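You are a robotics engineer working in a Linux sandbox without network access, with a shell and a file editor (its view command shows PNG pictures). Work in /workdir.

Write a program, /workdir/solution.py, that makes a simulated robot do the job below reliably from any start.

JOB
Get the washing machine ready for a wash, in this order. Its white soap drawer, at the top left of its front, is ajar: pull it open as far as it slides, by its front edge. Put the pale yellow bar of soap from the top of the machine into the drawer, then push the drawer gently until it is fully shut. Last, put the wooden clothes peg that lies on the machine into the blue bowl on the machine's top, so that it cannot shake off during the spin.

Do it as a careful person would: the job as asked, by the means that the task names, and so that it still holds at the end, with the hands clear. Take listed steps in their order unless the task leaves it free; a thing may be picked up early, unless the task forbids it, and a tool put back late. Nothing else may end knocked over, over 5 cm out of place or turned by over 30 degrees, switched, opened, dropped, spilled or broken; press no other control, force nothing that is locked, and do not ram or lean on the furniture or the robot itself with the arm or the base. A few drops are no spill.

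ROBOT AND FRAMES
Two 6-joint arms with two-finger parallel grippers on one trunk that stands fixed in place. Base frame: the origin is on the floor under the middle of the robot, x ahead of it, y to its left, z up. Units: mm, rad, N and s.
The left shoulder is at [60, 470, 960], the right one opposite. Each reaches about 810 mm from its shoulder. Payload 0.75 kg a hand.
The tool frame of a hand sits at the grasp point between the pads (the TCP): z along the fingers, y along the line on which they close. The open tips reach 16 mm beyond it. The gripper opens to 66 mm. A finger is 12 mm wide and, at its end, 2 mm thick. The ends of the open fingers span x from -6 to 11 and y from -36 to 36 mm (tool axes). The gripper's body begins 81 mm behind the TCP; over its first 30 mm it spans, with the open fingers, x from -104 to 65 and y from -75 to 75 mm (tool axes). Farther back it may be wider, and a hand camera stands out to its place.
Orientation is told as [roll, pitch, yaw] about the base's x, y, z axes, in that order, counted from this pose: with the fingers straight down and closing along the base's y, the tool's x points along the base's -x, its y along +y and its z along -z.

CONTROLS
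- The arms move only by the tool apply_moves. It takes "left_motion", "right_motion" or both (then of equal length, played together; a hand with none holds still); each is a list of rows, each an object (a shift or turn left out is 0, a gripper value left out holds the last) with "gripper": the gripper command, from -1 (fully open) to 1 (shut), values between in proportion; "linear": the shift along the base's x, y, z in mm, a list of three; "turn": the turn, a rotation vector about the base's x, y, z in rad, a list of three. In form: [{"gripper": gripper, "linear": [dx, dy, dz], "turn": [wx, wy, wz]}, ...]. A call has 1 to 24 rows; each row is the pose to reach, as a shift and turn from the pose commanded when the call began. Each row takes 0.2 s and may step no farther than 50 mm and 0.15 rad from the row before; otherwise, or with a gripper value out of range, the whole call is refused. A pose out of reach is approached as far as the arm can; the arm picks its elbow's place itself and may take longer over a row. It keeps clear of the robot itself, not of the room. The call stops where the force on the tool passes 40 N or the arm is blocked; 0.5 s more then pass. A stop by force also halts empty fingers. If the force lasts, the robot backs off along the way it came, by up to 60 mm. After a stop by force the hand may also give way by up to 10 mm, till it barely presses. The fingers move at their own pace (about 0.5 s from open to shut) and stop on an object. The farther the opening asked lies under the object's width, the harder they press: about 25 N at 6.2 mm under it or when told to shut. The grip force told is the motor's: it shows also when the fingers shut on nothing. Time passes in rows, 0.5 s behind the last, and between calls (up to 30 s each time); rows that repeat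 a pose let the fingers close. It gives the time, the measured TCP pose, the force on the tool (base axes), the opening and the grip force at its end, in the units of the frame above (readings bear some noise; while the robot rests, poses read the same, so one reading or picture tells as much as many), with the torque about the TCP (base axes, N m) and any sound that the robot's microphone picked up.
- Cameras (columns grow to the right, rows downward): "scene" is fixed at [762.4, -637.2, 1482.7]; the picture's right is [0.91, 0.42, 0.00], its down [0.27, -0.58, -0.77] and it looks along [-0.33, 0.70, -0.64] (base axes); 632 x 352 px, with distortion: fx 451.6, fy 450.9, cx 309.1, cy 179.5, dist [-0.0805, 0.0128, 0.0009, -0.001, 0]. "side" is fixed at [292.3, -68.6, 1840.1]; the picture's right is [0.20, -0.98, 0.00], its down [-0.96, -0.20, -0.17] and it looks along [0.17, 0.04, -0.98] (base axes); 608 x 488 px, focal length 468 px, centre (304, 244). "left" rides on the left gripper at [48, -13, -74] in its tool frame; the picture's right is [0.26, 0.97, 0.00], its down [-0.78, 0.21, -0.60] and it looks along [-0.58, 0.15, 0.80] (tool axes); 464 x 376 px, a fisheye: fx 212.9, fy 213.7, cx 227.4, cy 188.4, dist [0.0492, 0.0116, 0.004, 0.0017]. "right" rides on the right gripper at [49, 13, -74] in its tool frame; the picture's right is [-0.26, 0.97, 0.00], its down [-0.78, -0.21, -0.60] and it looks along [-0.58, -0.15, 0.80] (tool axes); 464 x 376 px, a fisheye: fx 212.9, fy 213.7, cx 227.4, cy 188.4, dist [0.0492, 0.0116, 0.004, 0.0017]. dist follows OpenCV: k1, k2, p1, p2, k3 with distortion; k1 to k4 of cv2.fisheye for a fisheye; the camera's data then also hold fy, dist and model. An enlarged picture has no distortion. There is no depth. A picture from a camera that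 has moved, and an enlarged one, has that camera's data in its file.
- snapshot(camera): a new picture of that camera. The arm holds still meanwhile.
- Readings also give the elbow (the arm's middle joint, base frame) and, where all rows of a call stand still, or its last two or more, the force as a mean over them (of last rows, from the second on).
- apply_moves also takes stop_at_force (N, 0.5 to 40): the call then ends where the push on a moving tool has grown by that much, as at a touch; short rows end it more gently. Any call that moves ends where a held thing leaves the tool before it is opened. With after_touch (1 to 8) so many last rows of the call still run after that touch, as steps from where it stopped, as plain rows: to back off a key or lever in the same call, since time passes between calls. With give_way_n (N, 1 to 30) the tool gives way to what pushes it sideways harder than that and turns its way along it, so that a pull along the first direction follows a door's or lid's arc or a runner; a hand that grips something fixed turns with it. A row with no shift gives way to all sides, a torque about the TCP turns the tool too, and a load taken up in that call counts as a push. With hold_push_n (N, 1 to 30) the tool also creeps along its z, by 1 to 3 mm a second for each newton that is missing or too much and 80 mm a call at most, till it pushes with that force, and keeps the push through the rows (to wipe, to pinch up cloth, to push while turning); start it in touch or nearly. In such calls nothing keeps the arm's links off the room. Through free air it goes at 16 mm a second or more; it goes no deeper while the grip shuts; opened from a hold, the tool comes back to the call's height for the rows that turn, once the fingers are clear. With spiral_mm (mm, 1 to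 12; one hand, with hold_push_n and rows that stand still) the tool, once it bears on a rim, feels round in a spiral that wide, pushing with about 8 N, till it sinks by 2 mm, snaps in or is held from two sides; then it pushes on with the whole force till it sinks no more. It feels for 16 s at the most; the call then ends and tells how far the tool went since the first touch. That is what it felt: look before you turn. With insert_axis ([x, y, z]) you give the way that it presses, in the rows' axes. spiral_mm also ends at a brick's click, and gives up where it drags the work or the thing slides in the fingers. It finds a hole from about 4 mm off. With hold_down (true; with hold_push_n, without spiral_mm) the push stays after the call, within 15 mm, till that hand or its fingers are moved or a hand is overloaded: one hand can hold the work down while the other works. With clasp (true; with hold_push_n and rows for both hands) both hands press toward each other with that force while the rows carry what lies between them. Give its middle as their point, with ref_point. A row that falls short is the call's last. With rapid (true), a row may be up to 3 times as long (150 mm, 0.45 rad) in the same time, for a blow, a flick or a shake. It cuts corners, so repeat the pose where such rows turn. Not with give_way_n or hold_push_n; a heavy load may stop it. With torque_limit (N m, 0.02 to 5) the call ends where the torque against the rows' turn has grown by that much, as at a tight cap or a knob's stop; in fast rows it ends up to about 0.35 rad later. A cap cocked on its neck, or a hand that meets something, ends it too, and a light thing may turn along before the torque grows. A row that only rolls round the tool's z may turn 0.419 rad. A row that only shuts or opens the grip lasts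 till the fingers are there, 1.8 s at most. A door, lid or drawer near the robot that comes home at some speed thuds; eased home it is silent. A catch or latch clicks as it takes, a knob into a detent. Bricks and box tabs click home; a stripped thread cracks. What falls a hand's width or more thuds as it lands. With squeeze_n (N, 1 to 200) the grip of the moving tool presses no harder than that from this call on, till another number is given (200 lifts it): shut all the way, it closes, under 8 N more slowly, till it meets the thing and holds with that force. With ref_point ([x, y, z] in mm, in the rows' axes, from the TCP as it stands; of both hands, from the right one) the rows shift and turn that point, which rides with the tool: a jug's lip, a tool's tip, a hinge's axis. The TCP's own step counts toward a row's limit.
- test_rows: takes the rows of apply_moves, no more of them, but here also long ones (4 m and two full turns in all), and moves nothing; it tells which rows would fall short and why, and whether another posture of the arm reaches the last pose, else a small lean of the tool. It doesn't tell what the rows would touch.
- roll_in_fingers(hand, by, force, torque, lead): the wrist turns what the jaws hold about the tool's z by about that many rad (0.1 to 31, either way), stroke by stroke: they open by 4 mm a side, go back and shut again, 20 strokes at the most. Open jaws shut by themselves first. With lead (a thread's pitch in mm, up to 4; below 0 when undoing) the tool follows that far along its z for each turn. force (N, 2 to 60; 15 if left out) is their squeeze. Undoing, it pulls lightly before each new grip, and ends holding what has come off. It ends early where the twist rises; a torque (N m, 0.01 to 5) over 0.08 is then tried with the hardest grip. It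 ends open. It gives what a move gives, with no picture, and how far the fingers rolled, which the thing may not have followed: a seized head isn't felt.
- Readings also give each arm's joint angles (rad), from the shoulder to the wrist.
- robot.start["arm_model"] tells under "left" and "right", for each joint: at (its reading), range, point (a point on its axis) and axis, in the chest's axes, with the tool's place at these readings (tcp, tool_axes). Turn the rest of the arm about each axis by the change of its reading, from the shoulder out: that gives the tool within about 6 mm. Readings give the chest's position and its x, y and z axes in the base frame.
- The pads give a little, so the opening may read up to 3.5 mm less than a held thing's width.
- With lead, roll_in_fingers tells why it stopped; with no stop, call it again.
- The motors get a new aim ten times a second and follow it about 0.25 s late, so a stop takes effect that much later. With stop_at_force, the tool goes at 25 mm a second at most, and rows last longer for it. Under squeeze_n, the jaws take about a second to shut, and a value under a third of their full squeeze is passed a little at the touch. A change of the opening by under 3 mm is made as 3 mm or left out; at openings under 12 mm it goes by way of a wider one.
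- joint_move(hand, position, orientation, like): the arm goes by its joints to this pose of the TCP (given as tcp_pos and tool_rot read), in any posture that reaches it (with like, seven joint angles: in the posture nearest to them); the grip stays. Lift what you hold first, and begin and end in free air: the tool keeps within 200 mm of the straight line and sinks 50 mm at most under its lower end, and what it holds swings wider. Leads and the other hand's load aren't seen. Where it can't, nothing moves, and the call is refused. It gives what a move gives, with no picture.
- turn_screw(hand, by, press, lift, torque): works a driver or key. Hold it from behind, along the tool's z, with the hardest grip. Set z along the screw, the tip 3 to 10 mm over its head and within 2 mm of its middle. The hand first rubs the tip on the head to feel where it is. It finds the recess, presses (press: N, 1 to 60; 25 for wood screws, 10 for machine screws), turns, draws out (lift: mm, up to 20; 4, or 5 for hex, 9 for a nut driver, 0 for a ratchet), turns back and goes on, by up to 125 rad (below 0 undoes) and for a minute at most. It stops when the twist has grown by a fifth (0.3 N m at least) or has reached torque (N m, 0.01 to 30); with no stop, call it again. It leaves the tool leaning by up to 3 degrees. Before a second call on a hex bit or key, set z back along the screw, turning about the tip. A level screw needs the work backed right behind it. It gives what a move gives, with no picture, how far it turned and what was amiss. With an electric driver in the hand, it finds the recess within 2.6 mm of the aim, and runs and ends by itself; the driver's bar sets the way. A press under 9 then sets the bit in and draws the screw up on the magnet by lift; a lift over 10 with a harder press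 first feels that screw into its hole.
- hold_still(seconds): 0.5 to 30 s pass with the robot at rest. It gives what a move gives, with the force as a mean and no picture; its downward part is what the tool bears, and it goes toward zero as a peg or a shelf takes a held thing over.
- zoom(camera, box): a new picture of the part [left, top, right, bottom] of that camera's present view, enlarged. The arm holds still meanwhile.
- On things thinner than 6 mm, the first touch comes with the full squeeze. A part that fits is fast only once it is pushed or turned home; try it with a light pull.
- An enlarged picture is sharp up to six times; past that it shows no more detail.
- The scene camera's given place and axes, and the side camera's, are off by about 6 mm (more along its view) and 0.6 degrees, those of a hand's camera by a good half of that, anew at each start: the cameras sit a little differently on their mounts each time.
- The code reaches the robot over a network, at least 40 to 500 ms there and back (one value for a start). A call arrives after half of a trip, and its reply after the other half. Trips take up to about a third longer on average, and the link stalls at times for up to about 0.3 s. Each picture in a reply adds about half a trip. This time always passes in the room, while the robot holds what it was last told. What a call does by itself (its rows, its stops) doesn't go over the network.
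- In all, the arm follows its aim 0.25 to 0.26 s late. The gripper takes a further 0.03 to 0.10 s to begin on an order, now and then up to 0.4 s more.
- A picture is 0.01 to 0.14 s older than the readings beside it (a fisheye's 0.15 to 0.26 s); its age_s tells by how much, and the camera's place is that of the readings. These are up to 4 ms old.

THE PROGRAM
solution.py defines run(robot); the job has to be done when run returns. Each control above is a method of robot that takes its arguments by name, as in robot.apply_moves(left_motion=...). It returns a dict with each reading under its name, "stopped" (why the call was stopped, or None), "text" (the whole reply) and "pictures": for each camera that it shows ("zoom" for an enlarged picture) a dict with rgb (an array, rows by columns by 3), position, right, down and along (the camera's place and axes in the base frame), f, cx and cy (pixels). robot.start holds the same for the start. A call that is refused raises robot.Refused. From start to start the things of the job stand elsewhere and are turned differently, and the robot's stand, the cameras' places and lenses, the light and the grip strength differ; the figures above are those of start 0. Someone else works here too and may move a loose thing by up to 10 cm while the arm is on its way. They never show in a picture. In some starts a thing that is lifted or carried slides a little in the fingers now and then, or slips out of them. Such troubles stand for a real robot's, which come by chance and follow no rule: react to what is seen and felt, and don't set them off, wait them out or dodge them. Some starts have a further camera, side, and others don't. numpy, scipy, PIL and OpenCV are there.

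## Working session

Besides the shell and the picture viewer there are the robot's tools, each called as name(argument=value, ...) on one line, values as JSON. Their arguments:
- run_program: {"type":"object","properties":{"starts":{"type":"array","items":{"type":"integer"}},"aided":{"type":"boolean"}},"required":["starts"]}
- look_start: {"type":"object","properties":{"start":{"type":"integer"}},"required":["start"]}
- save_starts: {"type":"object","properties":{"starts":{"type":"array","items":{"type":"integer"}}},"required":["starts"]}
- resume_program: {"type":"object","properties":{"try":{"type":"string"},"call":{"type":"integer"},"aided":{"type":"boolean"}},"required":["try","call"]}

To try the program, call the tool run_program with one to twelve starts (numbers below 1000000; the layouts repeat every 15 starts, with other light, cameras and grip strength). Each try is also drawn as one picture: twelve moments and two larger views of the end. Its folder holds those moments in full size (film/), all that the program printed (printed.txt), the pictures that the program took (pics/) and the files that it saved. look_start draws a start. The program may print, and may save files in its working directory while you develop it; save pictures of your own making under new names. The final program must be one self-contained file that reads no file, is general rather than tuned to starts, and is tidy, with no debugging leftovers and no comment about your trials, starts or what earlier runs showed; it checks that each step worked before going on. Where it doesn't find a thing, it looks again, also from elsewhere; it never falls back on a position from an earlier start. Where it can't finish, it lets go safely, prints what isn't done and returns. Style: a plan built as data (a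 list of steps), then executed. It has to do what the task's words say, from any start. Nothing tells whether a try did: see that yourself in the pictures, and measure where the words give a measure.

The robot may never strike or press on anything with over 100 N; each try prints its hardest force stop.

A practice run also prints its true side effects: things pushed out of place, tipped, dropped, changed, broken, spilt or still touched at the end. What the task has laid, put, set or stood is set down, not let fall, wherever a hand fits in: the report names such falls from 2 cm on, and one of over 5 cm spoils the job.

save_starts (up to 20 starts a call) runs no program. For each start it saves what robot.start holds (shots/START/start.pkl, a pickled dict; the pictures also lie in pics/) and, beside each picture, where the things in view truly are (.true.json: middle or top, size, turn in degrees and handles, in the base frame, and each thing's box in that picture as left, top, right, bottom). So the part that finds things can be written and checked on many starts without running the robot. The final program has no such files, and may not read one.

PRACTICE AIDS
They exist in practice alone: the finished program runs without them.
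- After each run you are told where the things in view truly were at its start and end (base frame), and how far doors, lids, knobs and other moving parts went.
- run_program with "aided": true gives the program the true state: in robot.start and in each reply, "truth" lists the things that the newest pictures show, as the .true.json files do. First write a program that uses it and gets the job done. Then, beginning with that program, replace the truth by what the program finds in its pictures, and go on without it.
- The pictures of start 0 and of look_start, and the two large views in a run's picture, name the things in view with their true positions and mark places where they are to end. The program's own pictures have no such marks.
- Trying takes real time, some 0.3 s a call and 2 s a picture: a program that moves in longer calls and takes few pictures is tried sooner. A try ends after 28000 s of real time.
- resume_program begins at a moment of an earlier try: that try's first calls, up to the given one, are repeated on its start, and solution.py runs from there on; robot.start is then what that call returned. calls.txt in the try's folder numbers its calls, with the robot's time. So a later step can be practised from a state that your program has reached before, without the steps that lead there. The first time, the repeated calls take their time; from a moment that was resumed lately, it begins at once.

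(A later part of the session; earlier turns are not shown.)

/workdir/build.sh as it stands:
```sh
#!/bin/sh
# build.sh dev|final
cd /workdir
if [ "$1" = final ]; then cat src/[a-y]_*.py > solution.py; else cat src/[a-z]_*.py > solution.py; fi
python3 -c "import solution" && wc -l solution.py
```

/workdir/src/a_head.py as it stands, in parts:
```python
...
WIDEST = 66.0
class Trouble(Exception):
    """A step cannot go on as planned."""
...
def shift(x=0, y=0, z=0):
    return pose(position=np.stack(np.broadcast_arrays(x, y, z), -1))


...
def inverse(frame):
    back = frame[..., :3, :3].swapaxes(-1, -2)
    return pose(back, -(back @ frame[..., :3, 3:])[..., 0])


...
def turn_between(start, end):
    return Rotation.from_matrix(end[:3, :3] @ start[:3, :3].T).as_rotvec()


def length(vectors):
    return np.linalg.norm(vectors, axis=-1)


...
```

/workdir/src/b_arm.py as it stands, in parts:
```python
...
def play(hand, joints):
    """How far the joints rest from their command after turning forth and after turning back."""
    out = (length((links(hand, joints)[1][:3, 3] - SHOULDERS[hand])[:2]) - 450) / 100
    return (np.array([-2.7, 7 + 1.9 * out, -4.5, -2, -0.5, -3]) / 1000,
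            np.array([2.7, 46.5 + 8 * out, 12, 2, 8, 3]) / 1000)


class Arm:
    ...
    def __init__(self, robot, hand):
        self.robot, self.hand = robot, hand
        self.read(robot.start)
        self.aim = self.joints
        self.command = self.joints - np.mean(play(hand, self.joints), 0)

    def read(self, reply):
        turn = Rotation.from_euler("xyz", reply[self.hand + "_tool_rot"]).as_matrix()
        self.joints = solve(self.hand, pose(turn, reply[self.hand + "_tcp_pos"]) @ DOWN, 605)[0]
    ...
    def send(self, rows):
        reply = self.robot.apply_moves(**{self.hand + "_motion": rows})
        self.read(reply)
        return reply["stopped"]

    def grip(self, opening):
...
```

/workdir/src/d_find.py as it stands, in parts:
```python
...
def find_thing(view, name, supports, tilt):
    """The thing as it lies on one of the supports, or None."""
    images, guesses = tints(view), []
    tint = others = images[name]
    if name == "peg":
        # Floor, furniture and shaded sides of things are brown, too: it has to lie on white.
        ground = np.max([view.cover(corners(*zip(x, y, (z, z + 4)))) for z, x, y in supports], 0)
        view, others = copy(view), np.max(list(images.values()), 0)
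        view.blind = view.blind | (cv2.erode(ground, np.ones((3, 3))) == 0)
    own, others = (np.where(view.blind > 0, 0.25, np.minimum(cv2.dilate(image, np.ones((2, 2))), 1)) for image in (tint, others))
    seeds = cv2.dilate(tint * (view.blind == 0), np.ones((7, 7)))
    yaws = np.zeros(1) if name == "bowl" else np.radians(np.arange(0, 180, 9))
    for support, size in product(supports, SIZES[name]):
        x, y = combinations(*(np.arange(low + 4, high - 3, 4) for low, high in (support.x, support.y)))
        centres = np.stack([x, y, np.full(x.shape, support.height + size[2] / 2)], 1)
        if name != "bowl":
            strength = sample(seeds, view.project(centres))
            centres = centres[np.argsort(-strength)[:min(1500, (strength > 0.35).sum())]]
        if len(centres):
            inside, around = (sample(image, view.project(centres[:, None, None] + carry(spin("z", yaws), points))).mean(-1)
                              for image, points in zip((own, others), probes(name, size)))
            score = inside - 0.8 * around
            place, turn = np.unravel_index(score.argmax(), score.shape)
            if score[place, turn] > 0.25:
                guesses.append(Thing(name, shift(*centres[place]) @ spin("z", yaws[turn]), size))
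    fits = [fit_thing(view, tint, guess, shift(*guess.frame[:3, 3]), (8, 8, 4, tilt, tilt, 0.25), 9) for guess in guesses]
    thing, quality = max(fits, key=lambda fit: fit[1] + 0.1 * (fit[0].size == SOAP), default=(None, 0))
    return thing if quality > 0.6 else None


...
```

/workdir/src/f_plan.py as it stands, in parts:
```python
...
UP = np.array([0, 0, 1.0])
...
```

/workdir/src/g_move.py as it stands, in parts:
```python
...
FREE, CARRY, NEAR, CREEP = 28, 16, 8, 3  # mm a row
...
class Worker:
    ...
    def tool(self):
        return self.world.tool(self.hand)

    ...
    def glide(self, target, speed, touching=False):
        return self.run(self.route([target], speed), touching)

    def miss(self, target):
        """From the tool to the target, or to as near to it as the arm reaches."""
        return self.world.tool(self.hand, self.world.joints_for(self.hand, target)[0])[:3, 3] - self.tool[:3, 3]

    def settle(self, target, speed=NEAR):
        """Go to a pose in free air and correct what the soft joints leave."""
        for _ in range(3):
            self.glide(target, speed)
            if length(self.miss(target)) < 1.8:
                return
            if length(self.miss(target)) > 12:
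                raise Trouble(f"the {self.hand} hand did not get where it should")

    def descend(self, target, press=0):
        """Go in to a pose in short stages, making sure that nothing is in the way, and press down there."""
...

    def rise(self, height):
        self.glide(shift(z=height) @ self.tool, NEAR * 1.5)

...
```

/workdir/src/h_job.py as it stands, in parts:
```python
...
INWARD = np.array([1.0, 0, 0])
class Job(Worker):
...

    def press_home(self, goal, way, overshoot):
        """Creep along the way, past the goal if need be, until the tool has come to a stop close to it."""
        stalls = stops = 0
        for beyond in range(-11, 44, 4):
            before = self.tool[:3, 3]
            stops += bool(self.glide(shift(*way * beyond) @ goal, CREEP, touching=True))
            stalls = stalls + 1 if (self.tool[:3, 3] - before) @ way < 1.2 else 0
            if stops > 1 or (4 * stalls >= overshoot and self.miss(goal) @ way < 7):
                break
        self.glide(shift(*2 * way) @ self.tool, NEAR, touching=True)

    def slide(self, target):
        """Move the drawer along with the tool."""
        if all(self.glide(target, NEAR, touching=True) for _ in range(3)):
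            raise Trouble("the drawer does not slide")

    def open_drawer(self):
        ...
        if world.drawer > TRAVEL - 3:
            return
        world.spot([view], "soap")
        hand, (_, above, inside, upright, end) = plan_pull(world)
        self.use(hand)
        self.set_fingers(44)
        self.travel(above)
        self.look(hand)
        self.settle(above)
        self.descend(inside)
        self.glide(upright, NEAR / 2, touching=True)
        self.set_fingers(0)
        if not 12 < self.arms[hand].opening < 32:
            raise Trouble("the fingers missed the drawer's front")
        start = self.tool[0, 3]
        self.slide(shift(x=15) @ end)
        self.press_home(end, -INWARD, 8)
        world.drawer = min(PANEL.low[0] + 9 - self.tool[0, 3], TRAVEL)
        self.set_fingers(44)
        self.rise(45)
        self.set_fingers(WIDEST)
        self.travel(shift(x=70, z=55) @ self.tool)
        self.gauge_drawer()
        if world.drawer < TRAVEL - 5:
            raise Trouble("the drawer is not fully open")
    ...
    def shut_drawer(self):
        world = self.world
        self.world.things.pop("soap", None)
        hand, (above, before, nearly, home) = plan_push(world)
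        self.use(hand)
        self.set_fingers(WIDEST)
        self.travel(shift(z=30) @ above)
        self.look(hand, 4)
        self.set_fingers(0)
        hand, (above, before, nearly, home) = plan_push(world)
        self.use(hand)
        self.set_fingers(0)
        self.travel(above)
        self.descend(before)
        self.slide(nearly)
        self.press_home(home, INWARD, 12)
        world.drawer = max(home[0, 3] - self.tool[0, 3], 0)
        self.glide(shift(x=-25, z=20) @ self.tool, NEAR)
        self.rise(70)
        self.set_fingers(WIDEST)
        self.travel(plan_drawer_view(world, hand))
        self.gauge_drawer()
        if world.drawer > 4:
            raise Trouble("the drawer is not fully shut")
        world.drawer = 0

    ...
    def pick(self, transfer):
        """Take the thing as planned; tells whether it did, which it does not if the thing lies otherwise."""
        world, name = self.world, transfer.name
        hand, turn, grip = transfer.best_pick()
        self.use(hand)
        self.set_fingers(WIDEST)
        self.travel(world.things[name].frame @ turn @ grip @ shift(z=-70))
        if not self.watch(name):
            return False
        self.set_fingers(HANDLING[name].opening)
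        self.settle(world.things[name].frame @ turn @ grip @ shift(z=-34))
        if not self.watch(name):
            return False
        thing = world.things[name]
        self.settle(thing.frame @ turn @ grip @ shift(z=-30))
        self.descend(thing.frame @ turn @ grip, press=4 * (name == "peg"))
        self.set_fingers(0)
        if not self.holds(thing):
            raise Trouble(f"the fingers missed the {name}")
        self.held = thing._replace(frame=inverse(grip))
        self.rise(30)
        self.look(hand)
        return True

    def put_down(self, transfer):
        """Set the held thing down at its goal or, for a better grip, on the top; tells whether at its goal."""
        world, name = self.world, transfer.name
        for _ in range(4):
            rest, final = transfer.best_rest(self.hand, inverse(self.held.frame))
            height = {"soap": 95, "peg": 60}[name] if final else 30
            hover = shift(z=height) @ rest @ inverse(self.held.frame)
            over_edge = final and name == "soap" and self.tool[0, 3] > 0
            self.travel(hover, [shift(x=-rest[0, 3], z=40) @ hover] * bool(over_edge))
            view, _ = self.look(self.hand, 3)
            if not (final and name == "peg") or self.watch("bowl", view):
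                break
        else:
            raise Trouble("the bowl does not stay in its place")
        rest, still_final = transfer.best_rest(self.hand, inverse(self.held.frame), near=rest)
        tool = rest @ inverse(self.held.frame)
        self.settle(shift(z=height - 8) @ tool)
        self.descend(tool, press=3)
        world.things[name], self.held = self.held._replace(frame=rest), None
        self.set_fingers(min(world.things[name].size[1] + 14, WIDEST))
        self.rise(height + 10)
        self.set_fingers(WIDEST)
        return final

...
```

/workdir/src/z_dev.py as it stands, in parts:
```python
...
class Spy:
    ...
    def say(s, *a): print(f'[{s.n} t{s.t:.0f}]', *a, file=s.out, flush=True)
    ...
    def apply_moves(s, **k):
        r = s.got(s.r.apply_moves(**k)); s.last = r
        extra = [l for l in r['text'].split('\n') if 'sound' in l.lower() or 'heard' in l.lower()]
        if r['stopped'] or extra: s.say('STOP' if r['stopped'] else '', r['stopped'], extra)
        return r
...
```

View /workdir/runs/013_start6/film.png

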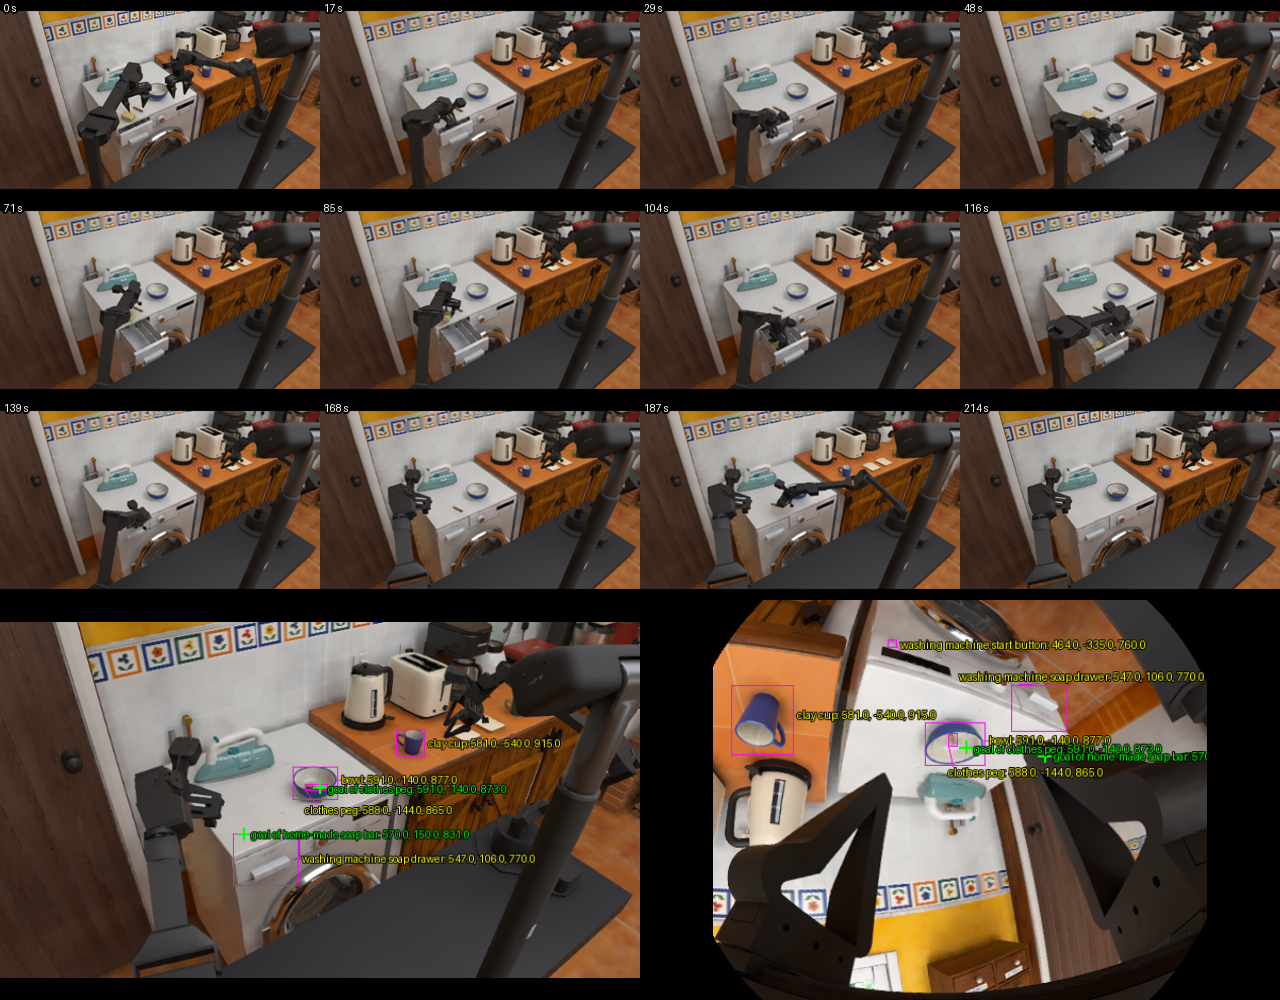

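View /workdir/view/a.png

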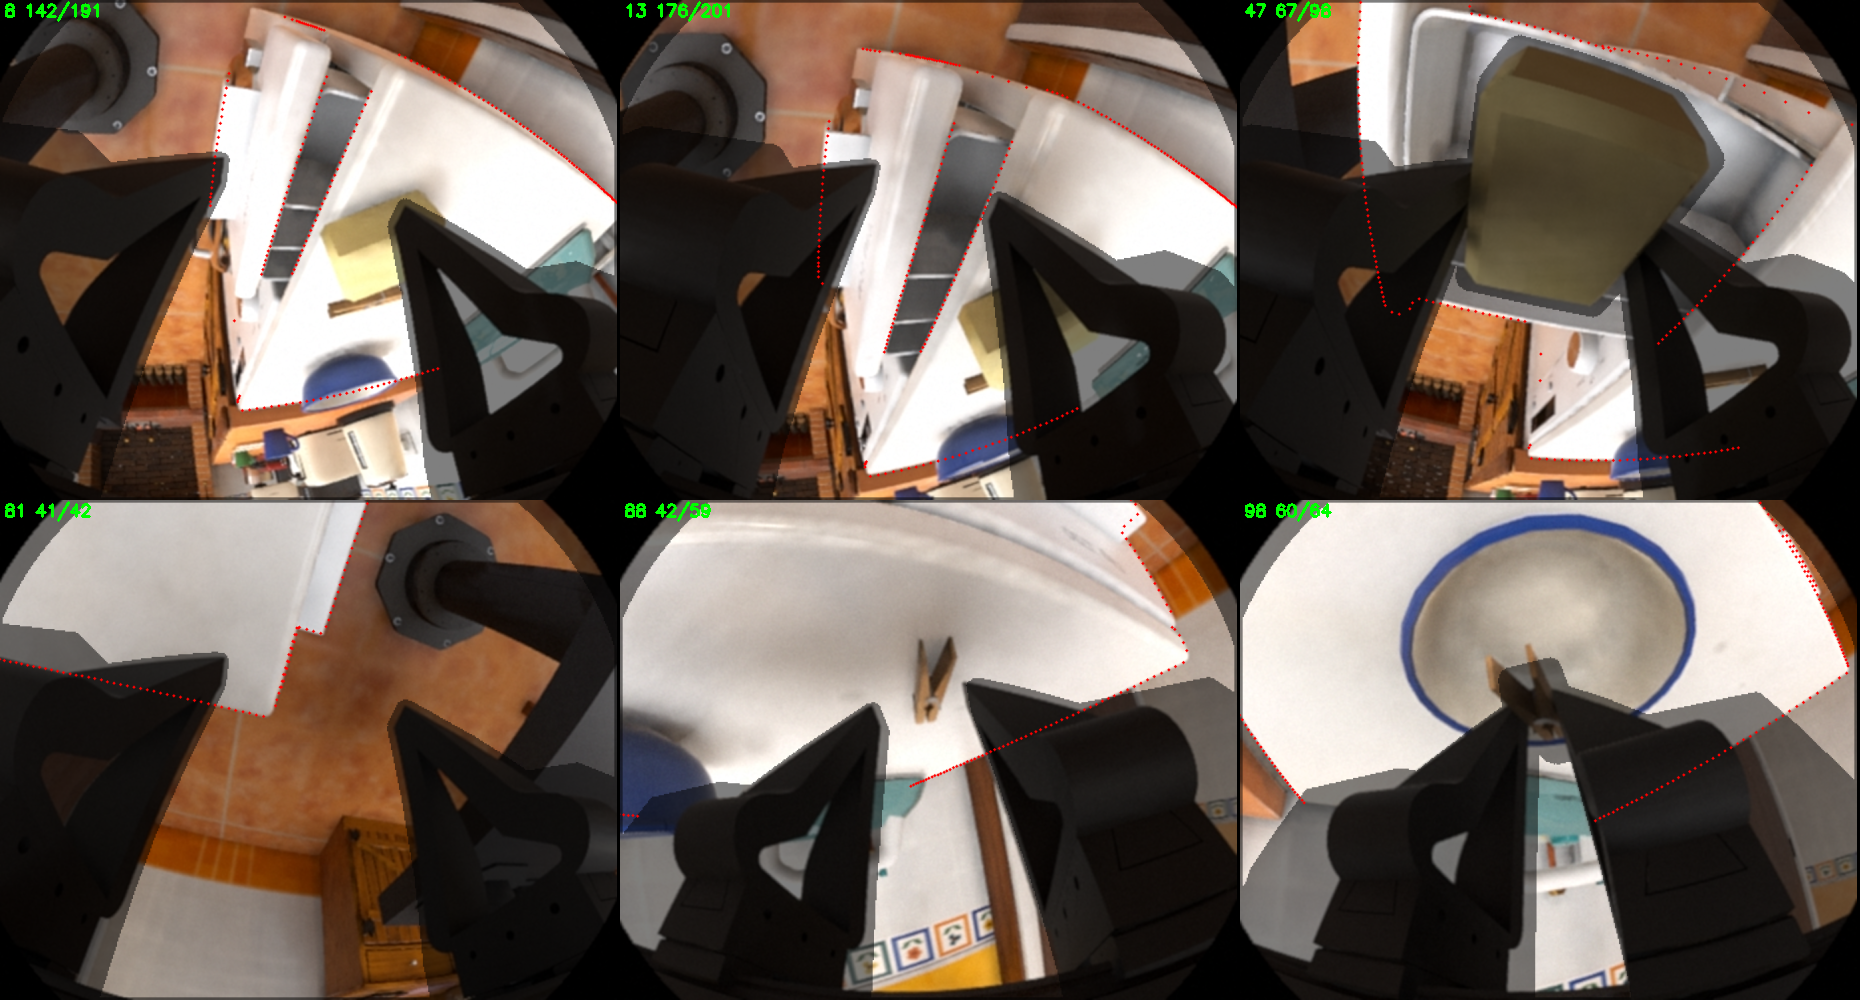

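```bash
cd /workdir && python3 - <<'E'
p='src/b_arm.py'; s=open(p).read()
s=s.replace('''        self.command = self.joints - np.mean(play(hand, self.joints), 0)

    def read''','''        self.command = self.joints - np.mean(play(hand, self.joints), 0)
        self.clicked = False

    def read''')
s=s.replace('''        self.read(reply)
        return reply["stopped"]''','''        self.read(reply)
        self.clicked |= any(line.startswith("heard") and "click" in line for line in reply["text"].splitlines())
        return reply["stopped"]''')
open(p,'w').write(s)
p='src/h_job.py'; s=open(p).read()
a=s.index('    def press_home'); b=s.index('    def slide(')
s=s[:a]+'''    def press_home(self, goal, way, patience):
        """Creep along the way until a catch clicks, or the tool has stalled at the goal for so many steps."""
        arm, stalls = self.arms[self.hand], 0
        arm.clicked = False
        for beyond in range(-11, 44, 4):
            before = self.tool[:3, 3]
            stopped = self.glide(shift(*way * beyond) @ goal, CREEP, touching=True)
            stalls = stalls + 1 if (self.tool[:3, 3] - before) @ way < 1.2 else 0
            if (arm.clicked or stopped or stalls >= patience) and self.miss(goal) @ way < 7:
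                break
        self.glide(shift(*2 * way) @ self.tool, NEAR, touching=True)

'''+s[b:]
s=s.replace("self.press_home(end, -INWARD, 8)","self.press_home(end, -INWARD, 2)").replace("self.press_home(home, INWARD, 12)","self.press_home(home, INWARD, 5)")
s=s.replace("        start = self.tool[0, 3]\n","")
s=s.replace("size[1] + 14, WIDEST","size[1] + 16, WIDEST")
s=s.replace('''        self.settle(world.things[name].frame @ turn @ grip @ shift(z=-34))
''','''        self.glide(world.things[name].frame @ turn @ grip @ shift(z=-34), NEAR)
''')
s=s.replace('''        self.settle(thing.frame @ turn @ grip @ shift(z=-30))
        self.descend(thing.frame @ turn @ grip, press=4 * (name == "peg"))''','''        tool = thing.frame @ turn @ grip
        self.descend(tool, tool[:3, 2], press=4 * (name == "peg"))''')
s=s.replace('''        self.settle(shift(z=height - 8) @ tool)
        self.descend(tool, press=3)''','''        self.descend(tool, press=3)''')
s=s.replace('''        tool = rest @ inverse(self.held.frame)
        self.descend(tool, press=3)''','''        self.descend(rest @ inverse(self.held.frame), press=3)''')
s=s.replace('''        self.settle(above)
''','')
open(p,'w').write(s)
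p='src/g_move.py'; s=open(p).read()
a=s.index('    def settle'); b=s.index('    def rise(')
s=s[:a]+'''    def descend(self, target, way=-UP, press=0):
        """Get in line with a pose, go in to it in short stages as long as nothing is in the way, and press down."""
        for _ in range(3):
            distance = (target - self.tool)[:3, 3] @ way
            if length(self.miss(shift(*-distance * way) @ target)) < 3 and length(turn_between(self.tool, target)) < 0.04:
                break
            self.glide(shift(*(3 - distance) * way) @ target, NEAR)
        distance = (target - self.tool)[:3, 3] @ way
        for left in np.linspace(distance, 0, int(abs(distance) / 24) + 2)[1:]:
            stage = shift(*-left * way) @ target
            pressing = left == 0 and press > 0
            stopped = self.glide(shift(z=-press * pressing) @ stage, NEAR * (0.6 if pressing else 1), touching=pressing)
            if stopped or self.miss(stage) @ way > (12 if pressing else 7):
                raise Trouble(f"the {self.hand} hand met something on its way in")

'''+s[b:]
open(p,'w').write(s)
p='src/d_find.py'; s=open(p).read()
s=s.replace("(8, 8, 4, tilt, tilt, 0.25)","(8, 8, 0.5 + 25 * tilt, tilt, tilt, 0.25)")
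open(p,'w').write(s)
p='src/z_dev.py'; s=open(p).read()
s=s.replace("s.say('STOP' if r['stopped'] else '', r['stopped'], extra)","s.say('STOP' if r['stopped'] else '', r['stopped'], extra, {k: v for k, v in r.items() if 'hear' in k or 'sound' in k})")
open(p,'w').write(s)
E
./build.sh dev
```

```text
1471 solution.py
```

run_program(starts=[0,1,3,5], aided=true)

```text
start 0: the program ran to its end; ended at 332 s after 172 calls; force stops 2, the hardest at 40 N; side effects: none; picture: runs/014_start0/film.png
truly, at the start (base frame, mm): washing machine soap drawer middle [557.0, 56.0, 770.0], slid to 40.0 (shut 0.0, open 200.0); home-made soap bar middle [643.0, 101.0, 867.0], turned -54.0 degrees; clothes peg middle [569.0, -83.0, 855.0], turned 77.0 degrees; bowl middle [694.0, -84.0, 877.0], turned -35.0 degrees; washing machine program dial middle [506.0, -125.0, 776.0], turned to -0.0 degrees (shut 0.0, open 315.0)
truly, at the end (base frame, mm): washing machine soap drawer middle [593.0, 56.0, 770.0], slid to 3.7 (shut 0.0, open 200.0); clothes peg middle [687.0, -98.0, 865.0], turned 48.0 degrees; bowl middle [690.0, -90.0, 877.0], turned -39.0 degrees
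truly, parts that move: washing machine soap drawer slides from 0 (shut) to 200 (open) mm: 40 at the start, 2.5 to 200 on the way, 3.7 at the end; washing machine program dial turns from 0 (shut) to 315 (open) degrees: -0 at the start, -0 to -0 on the way, -0 at the end; iron heat dial turns from 0 (shut) to 270 (open) degrees: 0 at the start, 0 to 0 on the way, 0 at the end; washing machine door turns from 0 (shut) to 130 (open) degrees: 0 at the start, 0 to 0 on the way, 0 at the end; washing machine power button slides from 0 (shut) to 2 (open) mm: -0 at the start, -0 to -0 on the way, -0 at the end; washing machine start button slides from 0 (shut) to 2 (open) mm: -0 at the start, -0 to -0 on the way, -0 at the end
done: find the machine and the things on it
done: pull the soap drawer fully open
done: put the soap into the drawer
done: push the drawer shut
put the peg into the bowl: the peg slipped out of the fingers
put the peg into the bowl: the right hand met something on its way in
put the peg into the bowl: the right hand met something on its way in
done: put the peg into the bowl

start 1: the program ran to its end; ended at 356 s after 159 calls; force stops 0; side effects: none; picture: runs/014_start1/film.png
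truly, at the start (base frame, mm): washing machine soap drawer middle [461.0, 44.0, 770.0], slid to 40.0 (shut 0.0, open 200.0); home-made soap bar middle [580.0, 98.0, 867.0], turned -37.0 degrees; clothes peg middle [586.0, 176.0, 855.0], turned 124.0 degrees; bowl middle [649.0, -17.0, 877.0], turned 53.0 degrees; washing machine program dial middle [552.0, -120.0, 776.0], turned to -0.0 degrees (shut 0.0, open 315.0)
truly, at the end (base frame, mm): washing machine soap drawer middle [489.0, 73.0, 770.0], slid to -0.0 (shut 0.0, open 200.0); clothes peg middle [644.0, -29.0, 865.0], turned 38.0 degrees; bowl middle [646.0, -21.0, 877.0], turned 53.0 degrees
truly, parts that move: washing machine soap drawer slides from 0 (shut) to 200 (open) mm: 40 at the start, -0 to 200 on the way, -0 at the end; washing machine program dial turns from 0 (shut) to 315 (open) degrees: -0 at the start, -0 to -0 on the way, -0 at the end; iron heat dial turns from 0 (shut) to 270 (open) degrees: 0 at the start, 0 to 0 on the way, 0 at the end; washing machine door turns from 0 (shut) to 130 (open) degrees: 0 at the start, 0 to 0 on the way, 0 at the end; washing machine power button slides from 0 (shut) to 2 (open) mm: -0 at the start, -0 to -0 on the way, -0 at the end; washing machine start button slides from 0 (shut) to 2 (open) mm: -0 at the start, -0 to -0 on the way, -0 at the end
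done: find the machine and the things on it
done: pull the soap drawer fully open
put the soap into the drawer: the left hand met something on its way in
done: put the soap into the drawer
done: push the drawer shut
done: put the peg into the bowl

start 3: the program ran to its end; ended at 594 s after 318 calls; force stops 0; side effects: none; picture: runs/014_start3/film.png
truly, at the start (base frame, mm): washing machine soap drawer middle [507.0, 56.0, 770.0], slid to 40.0 (shut 0.0, open 200.0); home-made soap bar middle [579.0, 87.0, 867.0], turned 23.0 degrees; clothes peg middle [508.0, -80.0, 855.0], turned -6.0 degrees; bowl middle [617.0, -312.0, 877.0], turned -174.0 degrees; washing machine program dial middle [456.0, -125.0, 776.0], turned to -0.0 degrees (shut 0.0, open 315.0)
truly, at the end (base frame, mm): washing machine soap drawer middle [547.0, 56.0, 770.0], slid to -0.0 (shut 0.0, open 200.0); home-made soap bar middle [579.0, 98.0, 758.0], turned 92.0 degrees; clothes peg middle [614.0, -314.0, 865.0], turned 57.0 degrees; bowl middle [617.0, -312.0, 877.0], turned -174.0 degrees; washing machine start button middle [464.0, -385.0, 760.0], slid to -0.0 (shut 0.0, open 2.0); washing machine power button middle [464.0, -280.0, 760.0], slid to -0.0 (shut 0.0, open 2.0); clay cup middle [581.0, -590.0, 915.0], turned 43.0 degrees
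truly, parts that move: washing machine soap drawer slides from 0 (shut) to 200 (open) mm: 40 at the start, -0 to 200 on the way, -0 at the end; washing machine program dial turns from 0 (shut) to 315 (open) degrees: -0 at the start, -0 to -0 on the way, -0 at the end; washing machine start button slides from 0 (shut) to 2 (open) mm: -0 at the start, -0 to -0 on the way, -0 at the end; washing machine power button slides from 0 (shut) to 2 (open) mm: -0 at the start, -0 to -0 on the way, -0 at the end; iron heat dial turns from 0 (shut) to 270 (open) degrees: 0 at the start, 0 to 0 on the way, 0 at the end; washing machine door turns from 0 (shut) to 130 (open) degrees: 0 at the start, 0 to 0 on the way, 0 at the end; kettle switch turns from 0 (shut) to 14 (open) degrees: 0 at the start, 0 to 0 on the way, 0 at the end; kettle lid turns from 0 (shut) to 82 (open) degrees: -0 at the start, -0 to -0 on the way, -0 at the end
done: find the machine and the things on it
done: pull the soap drawer fully open
put the soap into the drawer: the soap did not get to its place
put the soap into the drawer: the soap slipped out of the fingers
put the soap into the drawer: the soap did not get to its place
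put the soap into the drawer: the soap did not get to its place
done: put the soap into the drawer
done: push the drawer shut
done: put the peg into the bowl

start 5: the program ran to its end; ended at 435 s after 190 calls; force stops 0; side effects: none; picture: runs/014_start5/film.png
truly, at the start (base frame, mm): washing machine soap drawer middle [507.0, 56.0, 770.0], slid to 40.0 (shut 0.0, open 200.0); home-made soap bar middle [629.0, -51.0, 867.0], turned 7.0 degrees; clothes peg middle [521.0, -71.0, 855.0], turned -178.0 degrees; bowl middle [558.0, -264.0, 877.0], turned 63.0 degrees; washing machine program dial middle [456.0, -125.0, 776.0], turned to -0.0 degrees (shut 0.0, open 315.0)
truly, at the end (base frame, mm): washing machine soap drawer middle [547.0, 56.0, 770.0], slid to -0.0 (shut 0.0, open 200.0); home-made soap bar middle [562.0, 103.0, 758.0], turned 90.0 degrees; clothes peg middle [561.0, -262.0, 865.0], turned -20.0 degrees; bowl middle [558.0, -264.0, 877.0], turned 63.0 degrees; washing machine start button middle [464.0, -385.0, 760.0], slid to -0.0 (shut 0.0, open 2.0); washing machine power button middle [464.0, -280.0, 760.0], slid to -0.0 (shut 0.0, open 2.0); clay cup middle [581.0, -589.0, 915.0], turned 43.0 degrees
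truly, parts that move: washing machine soap drawer slides from 0 (shut) to 200 (open) mm: 40 at the start, -0 to 200 on the way, -0 at the end; washing machine program dial turns from 0 (shut) to 315 (open) degrees: -0 at the start, -0 to -0 on the way, -0 at the end; washing machine start button slides from 0 (shut) to 2 (open) mm: -0 at the start, -0 to -0 on the way, -0 at the end; washing machine power button slides from 0 (shut) to 2 (open) mm: -0 at the start, -0 to -0 on the way, -0 at the end; washing machine door turns from 0 (shut) to 130 (open) degrees: 0 at the start, 0 to 0 on the way, 0 at the end; iron heat dial turns from 0 (shut) to 270 (open) degrees: 0 at the start, 0 to 0 on the way, 0 at the end; kettle switch turns from 0 (shut) to 14 (open) degrees: 0 at the start, 0 to 0 on the way, 0 at the end
done: find the machine and the things on it
done: pull the soap drawer fully open
put the soap into the drawer: the soap did not get to its place
put the soap into the drawer: the soap did not get to its place
done: put the soap into the drawer
done: push the drawer shut
done: put the peg into the bowl
```

```bash
cd /workdir && cat > dv <<'E'
#!/bin/sh
# dv RUN FROM TO [egrep -v pattern]
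awk -v a=$2 -v b=$3 '{n=substr($1,2)+0; if(n>=a&&n<=b)print}' runs/$1*/dev.txt | grep -Ev "${4:-^XXX}" | sed 's/  */ /g; s/\[ /[/g; s/ \]/]/g; s/ t[0-9]*\]/]/; s/(array(//; s/(70.0, 50.0, 35.0)/S/; s/(72.0, 12.0, 10.0)//; s/(140.0, 140.0, 53.0)//; s/stopped in row//' | cut -c1-150
E
chmod +x dv; grep -n "###" runs/014_start0/dev.txt; ./dv 014_start0 88 105 'grip'; echo ...; ./dv 014_start0 106 172 'glide.*[0-9]\]  F|grip' | head -75
```

```text
7:[6 t8] ### done: find the machine and the things on it
32:[29 t58] ### done: pull the soap drawer fully open
112:[87 t171] ### done: put the soap into the drawer
135:[109 t218] ### done: push the drawer shut
153:[121 t243] ### put the peg into the bowl: the peg slipped out of the fingers
189:[146 t281] ### put the peg into the bowl: the right hand met something on its way in
200:[152 t292] ### put the peg into the bowl: the right hand met something on its way in
226:[169 t320] ### done: put the peg into the bowl
[88] travel left [-228.3 -107. 935.5] y-0.00 l0.55 r0.00 miss [0.6 -1.1 0.6] span 462
[89] look left 124/136 sl 68/69 ch [-2. -1.7 -1.2] [-0.6 0.8 -0.4] d 198.8/200.0
[91] travel left [-228.1 -107. 905.5] y-0.00 l0.55 r0.00 miss [-0.2 0.3 0.9] span 453
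[92] glide l [-228.1 -107. 883.1] miss [0.7 0.3 0.2] F [1. -2.2 5.5]
[93] glide l [-228.1 -107. 861.6] miss [1.1 -0.1 -0.7] F [-0.1 -3.9 5.2]
[94] glide l [-228.1 -107. 840.] miss [0.6 0.6 -0.6] F [0.6 -2.7 5.8]
[95] glide l [-228.1 -107. 818.5] miss [-0.3 0.7 -0.6] F [0.2 -3. 5.6]
[97] glide l [-26.3 -107. 818.5] miss [1.2 2.2 0.] T F [-15.1 18.4 3.3]
[98] glide l [-22.3 -107. 818.5] miss [1.9 2.2 -0.] T F [-15.3 17.8 3.6]
[99] glide l [-18.3 -107. 818.5] miss [1.9 2.1 0.1] T F [-15.8 17.8 3.4]
[100] glide l [-14.3 -107. 818.5] miss [2.3 2.2 0.] T F [-17.3 19.2 3.9]
[101] glide l [-10.3 -107. 818.5] miss [5.6 3.2 0.9] T F [-22.8 21.8 5.7]
[102] glide l [-6.3 -107. 818.5] miss [8.8 4.7 2.1] T F [-27.5 25.4 7.]
[103] STOP  4 (left hand): the force on the tool passed its limit at 40 N (the readings are from after the stop); the commanded pose is now the measur
[103] glide l [-2.3 -107. 818.5] miss [14.2 8.4 3.1] T F [-1.2 -0.3 -0.2]
[104] glide l [-14.5 -115.4 815.4] miss [1.6 2.2 -3.] T F [-19.3 19.3 -2.]
[105] glide l [-41.1 -117.6 838.4] miss [-4.6 2.4 -15.9] F [14.7 -18.2 -5.3]
...
[108] travel left [13.2 -53.9 940.2] y-1.60 l0.60 r0.00 miss [-2.4 -2.5 -0.4] span 561
[109] look left 66/67 sl 14/15 ch [-1.5 2.3 -3.8] [1.2 0. -0.3] d 3.9/3.7
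[109] ### done: push the drawer shut
[109] PICK peg right cost 6.1 turn 0 y0.00 l0.75 r0.00 [-14. 0. -1.7]
[110] travel left [-226.9 190.1 1164.1] y-0.75 l0.60 r0.00 miss [1.3 -0. 0.1] span 406
[111] travel right [36.8 -320.9 918.7] y1.37 l0.75 r0.00 miss [1.1 -0.4 0.7] span 519
[112] look right 42/50 sl 17/19 ch [-6.2 0.2 0.1] [-0.3 -0. 0.4] d 0.3/3.7
[112] spot peg 1 [51.4, -255.1, 854.9]), , 'err [-1.6 -4.6 -0.1] -1 tilt 0')
[115] look right 44/47 sl 19/22 ch [0.9 -1.1 0.7] [-0. 0.1 0.1] d 0.8/3.7
[115] spot peg 1 [50.4, -252.8, 854.4]), , 'err [-2.6 -2.3 -0.6] -1 tilt 0')
[117] glide r [45.1 -274.5 862.9] miss [-1.4 1. -3.8] T F [-19.3 -11.2 6.5]
[120] look right 39/39 sl 22/22 ch [1.1 -1.1 0.9] [0.2 0.4 -0.3] d 1.6/3.7
[120] held y0.00 l0.75 r0.00 [-14. 0. -1.7] err [-3.9 -1.4 -1.6] -1 tilt 0
[120] REST True [162.9 -262.2 887.3] tilt 0 y0.70 l0.75 r-0.00
[121] STOP  5 (right hand): the held thing left the tool; the commanded pose is now the measured one [] {}
[121] ### put the peg into the bowl: the peg slipped out of the fingers
[124] look scene 26/29 sl 0/0 ch [0. -0. -0.] [-0. -0. 0.] d 1.6/3.7
[125] look right 57/60 sl 18/20 ch [-0.5 1. -0.2] [-0.1 -0.4 0.2] d 1.3/3.7
[126] look left NOFIT d 1.3/3.7
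[127] look side 44/50 sl 6/7 ch [-0.1 0. 0.1] [-0. 0. 0.] d 1.3/3.7
[127] spot peg 3 NOT FOUND
[128] travel right [-228.8 -518.3 1164.1] y0.74 l0.60 r0.00 miss [-0.1 -1. -17.] span 403
[129] look scene 42/46 sl 0/0 ch [0.1 -0. -0.1] [-0. -0. -0.] d 1.3/3.7
[130] look right 59/69 sl 8/10 ch [-1.2 -1.5 3.6] [0.5 -0. -0.2] d 1.3/3.7
[131] look left NOFIT d 1.3/3.7
[132] look side 45/54 sl 6/7 ch [-0.1 0. 0.1] [-0. 0. -0.] d 1.3/3.7
[132] spot peg 3 [43.8, -301.9, 855.]), , 'err [-3.2 -0.4 -0.] 1 tilt 180')
[132] PICK peg right cost 5.7 turn 0 y0.00 l0.75 r0.00 [-14. 0. -1.7]
[133] travel right [17.7 -366.8 918.7] y1.19 l0.75 r0.00 miss [-1.9 -0.1 -1.6] span 463
[134] look right 40/54 sl 23/25 ch [-0.6 -1.3 -2.7] [-0.5 -0. 0.] d 1.3/3.7
[134] spot peg 1 [47.7, -292.6, 854.9]), , 'err [0.7 8.9 -0.1] -1 tilt 180')
[137] look right 38/44 sl 26/28 ch [-0.4 -0.2 -0.2] [0.1 0.2 -0.1] d 1.4/3.7
[137] spot peg 1 [47.7, -291. , 854.8]), , 'err [0.7 10.5 -0.2] -1 tilt 180')
[139] glide r [38.4 -311.3 863.3] miss [-0.8 2.1 -2.4] T F [-15.9 -8.9 5.3]
[142] look right 34/37 sl 28/31 ch [-0.1 -0. 0.6] [0.1 0. -0.1] d 1.4/3.7
[142] held y0.00 l0.75 r0.00 [-14. 0. -1.7] err [0.3 8.8 -3.1] -0 tilt 177
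[142] REST True [162.9 -262.2 887.3] tilt 0 y0.70 l0.75 r-0.00
[143] travel right [145.9 -276.5 959.8] y0.70 l0.75 r-0.00 miss [-0.3 1. -0.1] span 587
[144] look right 25/25 sl 0/0 ch [0.6 -0. 0.5] [-0.5 -0.7 0.4] d 1.4/3.7
[144] held y0.00 l0.75 r0.00 [-14. 0. -1.7] err [3.6 7.3 -1.2] -0 tilt 177
[144] spot bowl 1 [173.9, -250.6, 876.6]), , 'err [-4.1 0.9 -0.4] 35 tilt 0')
[144] REST True [161.2 -263.3 887.3] tilt 0 y0.70 l0.75 r-0.00
[145] STOP  5 (right hand): the force on the tool passed its limit at 40 N (the readings are from after the stop); the commanded pose is now the measu
[146] ### put the peg into the bowl: the right hand met something on its way in
[147] REST True [161.2 -263.3 887.3] tilt 0 y0.70 l0.75 r-0.00
[148] travel right [144.1 -277.6 959.8] y0.70 l0.75 r-0.00 miss [-2.2 -0.1 -6.7] span 585
[149] look right 28/28 sl 0/0 ch [0.1 0.1 0.2] [-0. -0.1 0.1] d 1.4/3.7
[149] held y0.00 l0.75 r0.00 [-14. 0. -1.7] err [3.5 6.2 -0.8] -1 tilt 178
[149] spot bowl 1 [173.9, -250.9, 876.7]), , 'err [-4.1 0.6 -0.3] 35 tilt 0')
[149] REST True [161.2 -263.6 887.3] tilt 0 y0.70 l0.75 r-0.00
[152] glide r [144.2 -277.9 896.8] miss [-2.9 0.2 -15.5] T F [8.6 3. 10.1]
[152] ### put the peg into the bowl: the right hand met something on its way in
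[153] REST True [161.2 -263.6 887.3] tilt 0 y0.70 l0.75 r-0.00
[154] travel right [144.2 -277.9 959.8] y0.70 l0.75 r-0.00 miss [-1.3 1.8 -1.8] span 585
[155] look right 26/26 sl 0/0 ch [0.1 0. 0.1] [-0. -0.1 0.] d 1.4/3.7
[155] held y0.00 l0.75 r0.00 [-14. 0. -1.7] err [3.6 6.9 0.1] -0 tilt 166
[155] spot bowl 1 [173.7, -251.2, 876.5]), , 'err [-4.3 0.3 -0.5] 36 tilt 0')
[155] REST True [161. -264. 887.3] tilt 0 y0.70 l0.75 r-0.00
[158] glide r [143.9 -278.3 896.8] miss [-0.2 -1.2 -2.4] T F [4.8 0.7 7.2]
[162] look right 28/42 sl 0/0 ch [-0. 0.2 0.1] [0.1 -0. 0.] d 1.4/3.7
[162] spot peg 1 [76. , 2. , 855.3]), , 'err [-95. 267.5 -9.7] -48 tilt 180')
[162] PICK peg left cost 9.0 turn 0 y0.00 l0.90 r0.00 [-14. 0. -1.2]
[163] travel right [-228.5 -517.9 1164.1] y0.74 l0.60 r0.00 miss [-0.5 1.5 3.4] span 404
[164] travel left [-3.2 1.8 910.5] y0.00 l0.90 r-0.00 miss [-1.8 1.7 2.1] span 439
[165] look left 63/84 sl 0/5 ch [-0.3 -0.1 -0.4] [0.5 -0. -0.5] d 1.4/3.7
[165] spot peg 1 NOT FOUND
[166] look scene 42/46 sl 0/0 ch [0.1 -0. -0.1] [-0. -0. -0.] d 1.4/3.7
[167] look right 60/70 sl 8/10 ch [-3.3 2.1 -0.1] [0.3 0.5 0.1] d 1.4/3.7
[168] look left 64/84 sl 0/5 ch [-0.1 0.2 -0.3] [0.1 0. 0.] d 1.4/3.7
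[169] look side 34/40 sl 0/0 ch [-0.1 -0. 0.] [-0. 0. -0.] d 1.4/3.7
[169] spot peg 4 [176.6, -255.8, 865.]), , 'err [5.6 9.7 0.] -1 tilt 180')
[169] ### done: put the peg into the bowl
[170] glide l [-1. 0.1 909.] miss [-0.8 0.9 -0.5] T F [-10.1 9.7 3.5]
[172] travel left [-226.7 190.2 1164.1] y-0.75 l0.60 r0.00 miss [1.5 0.5 1.2] span 406
```

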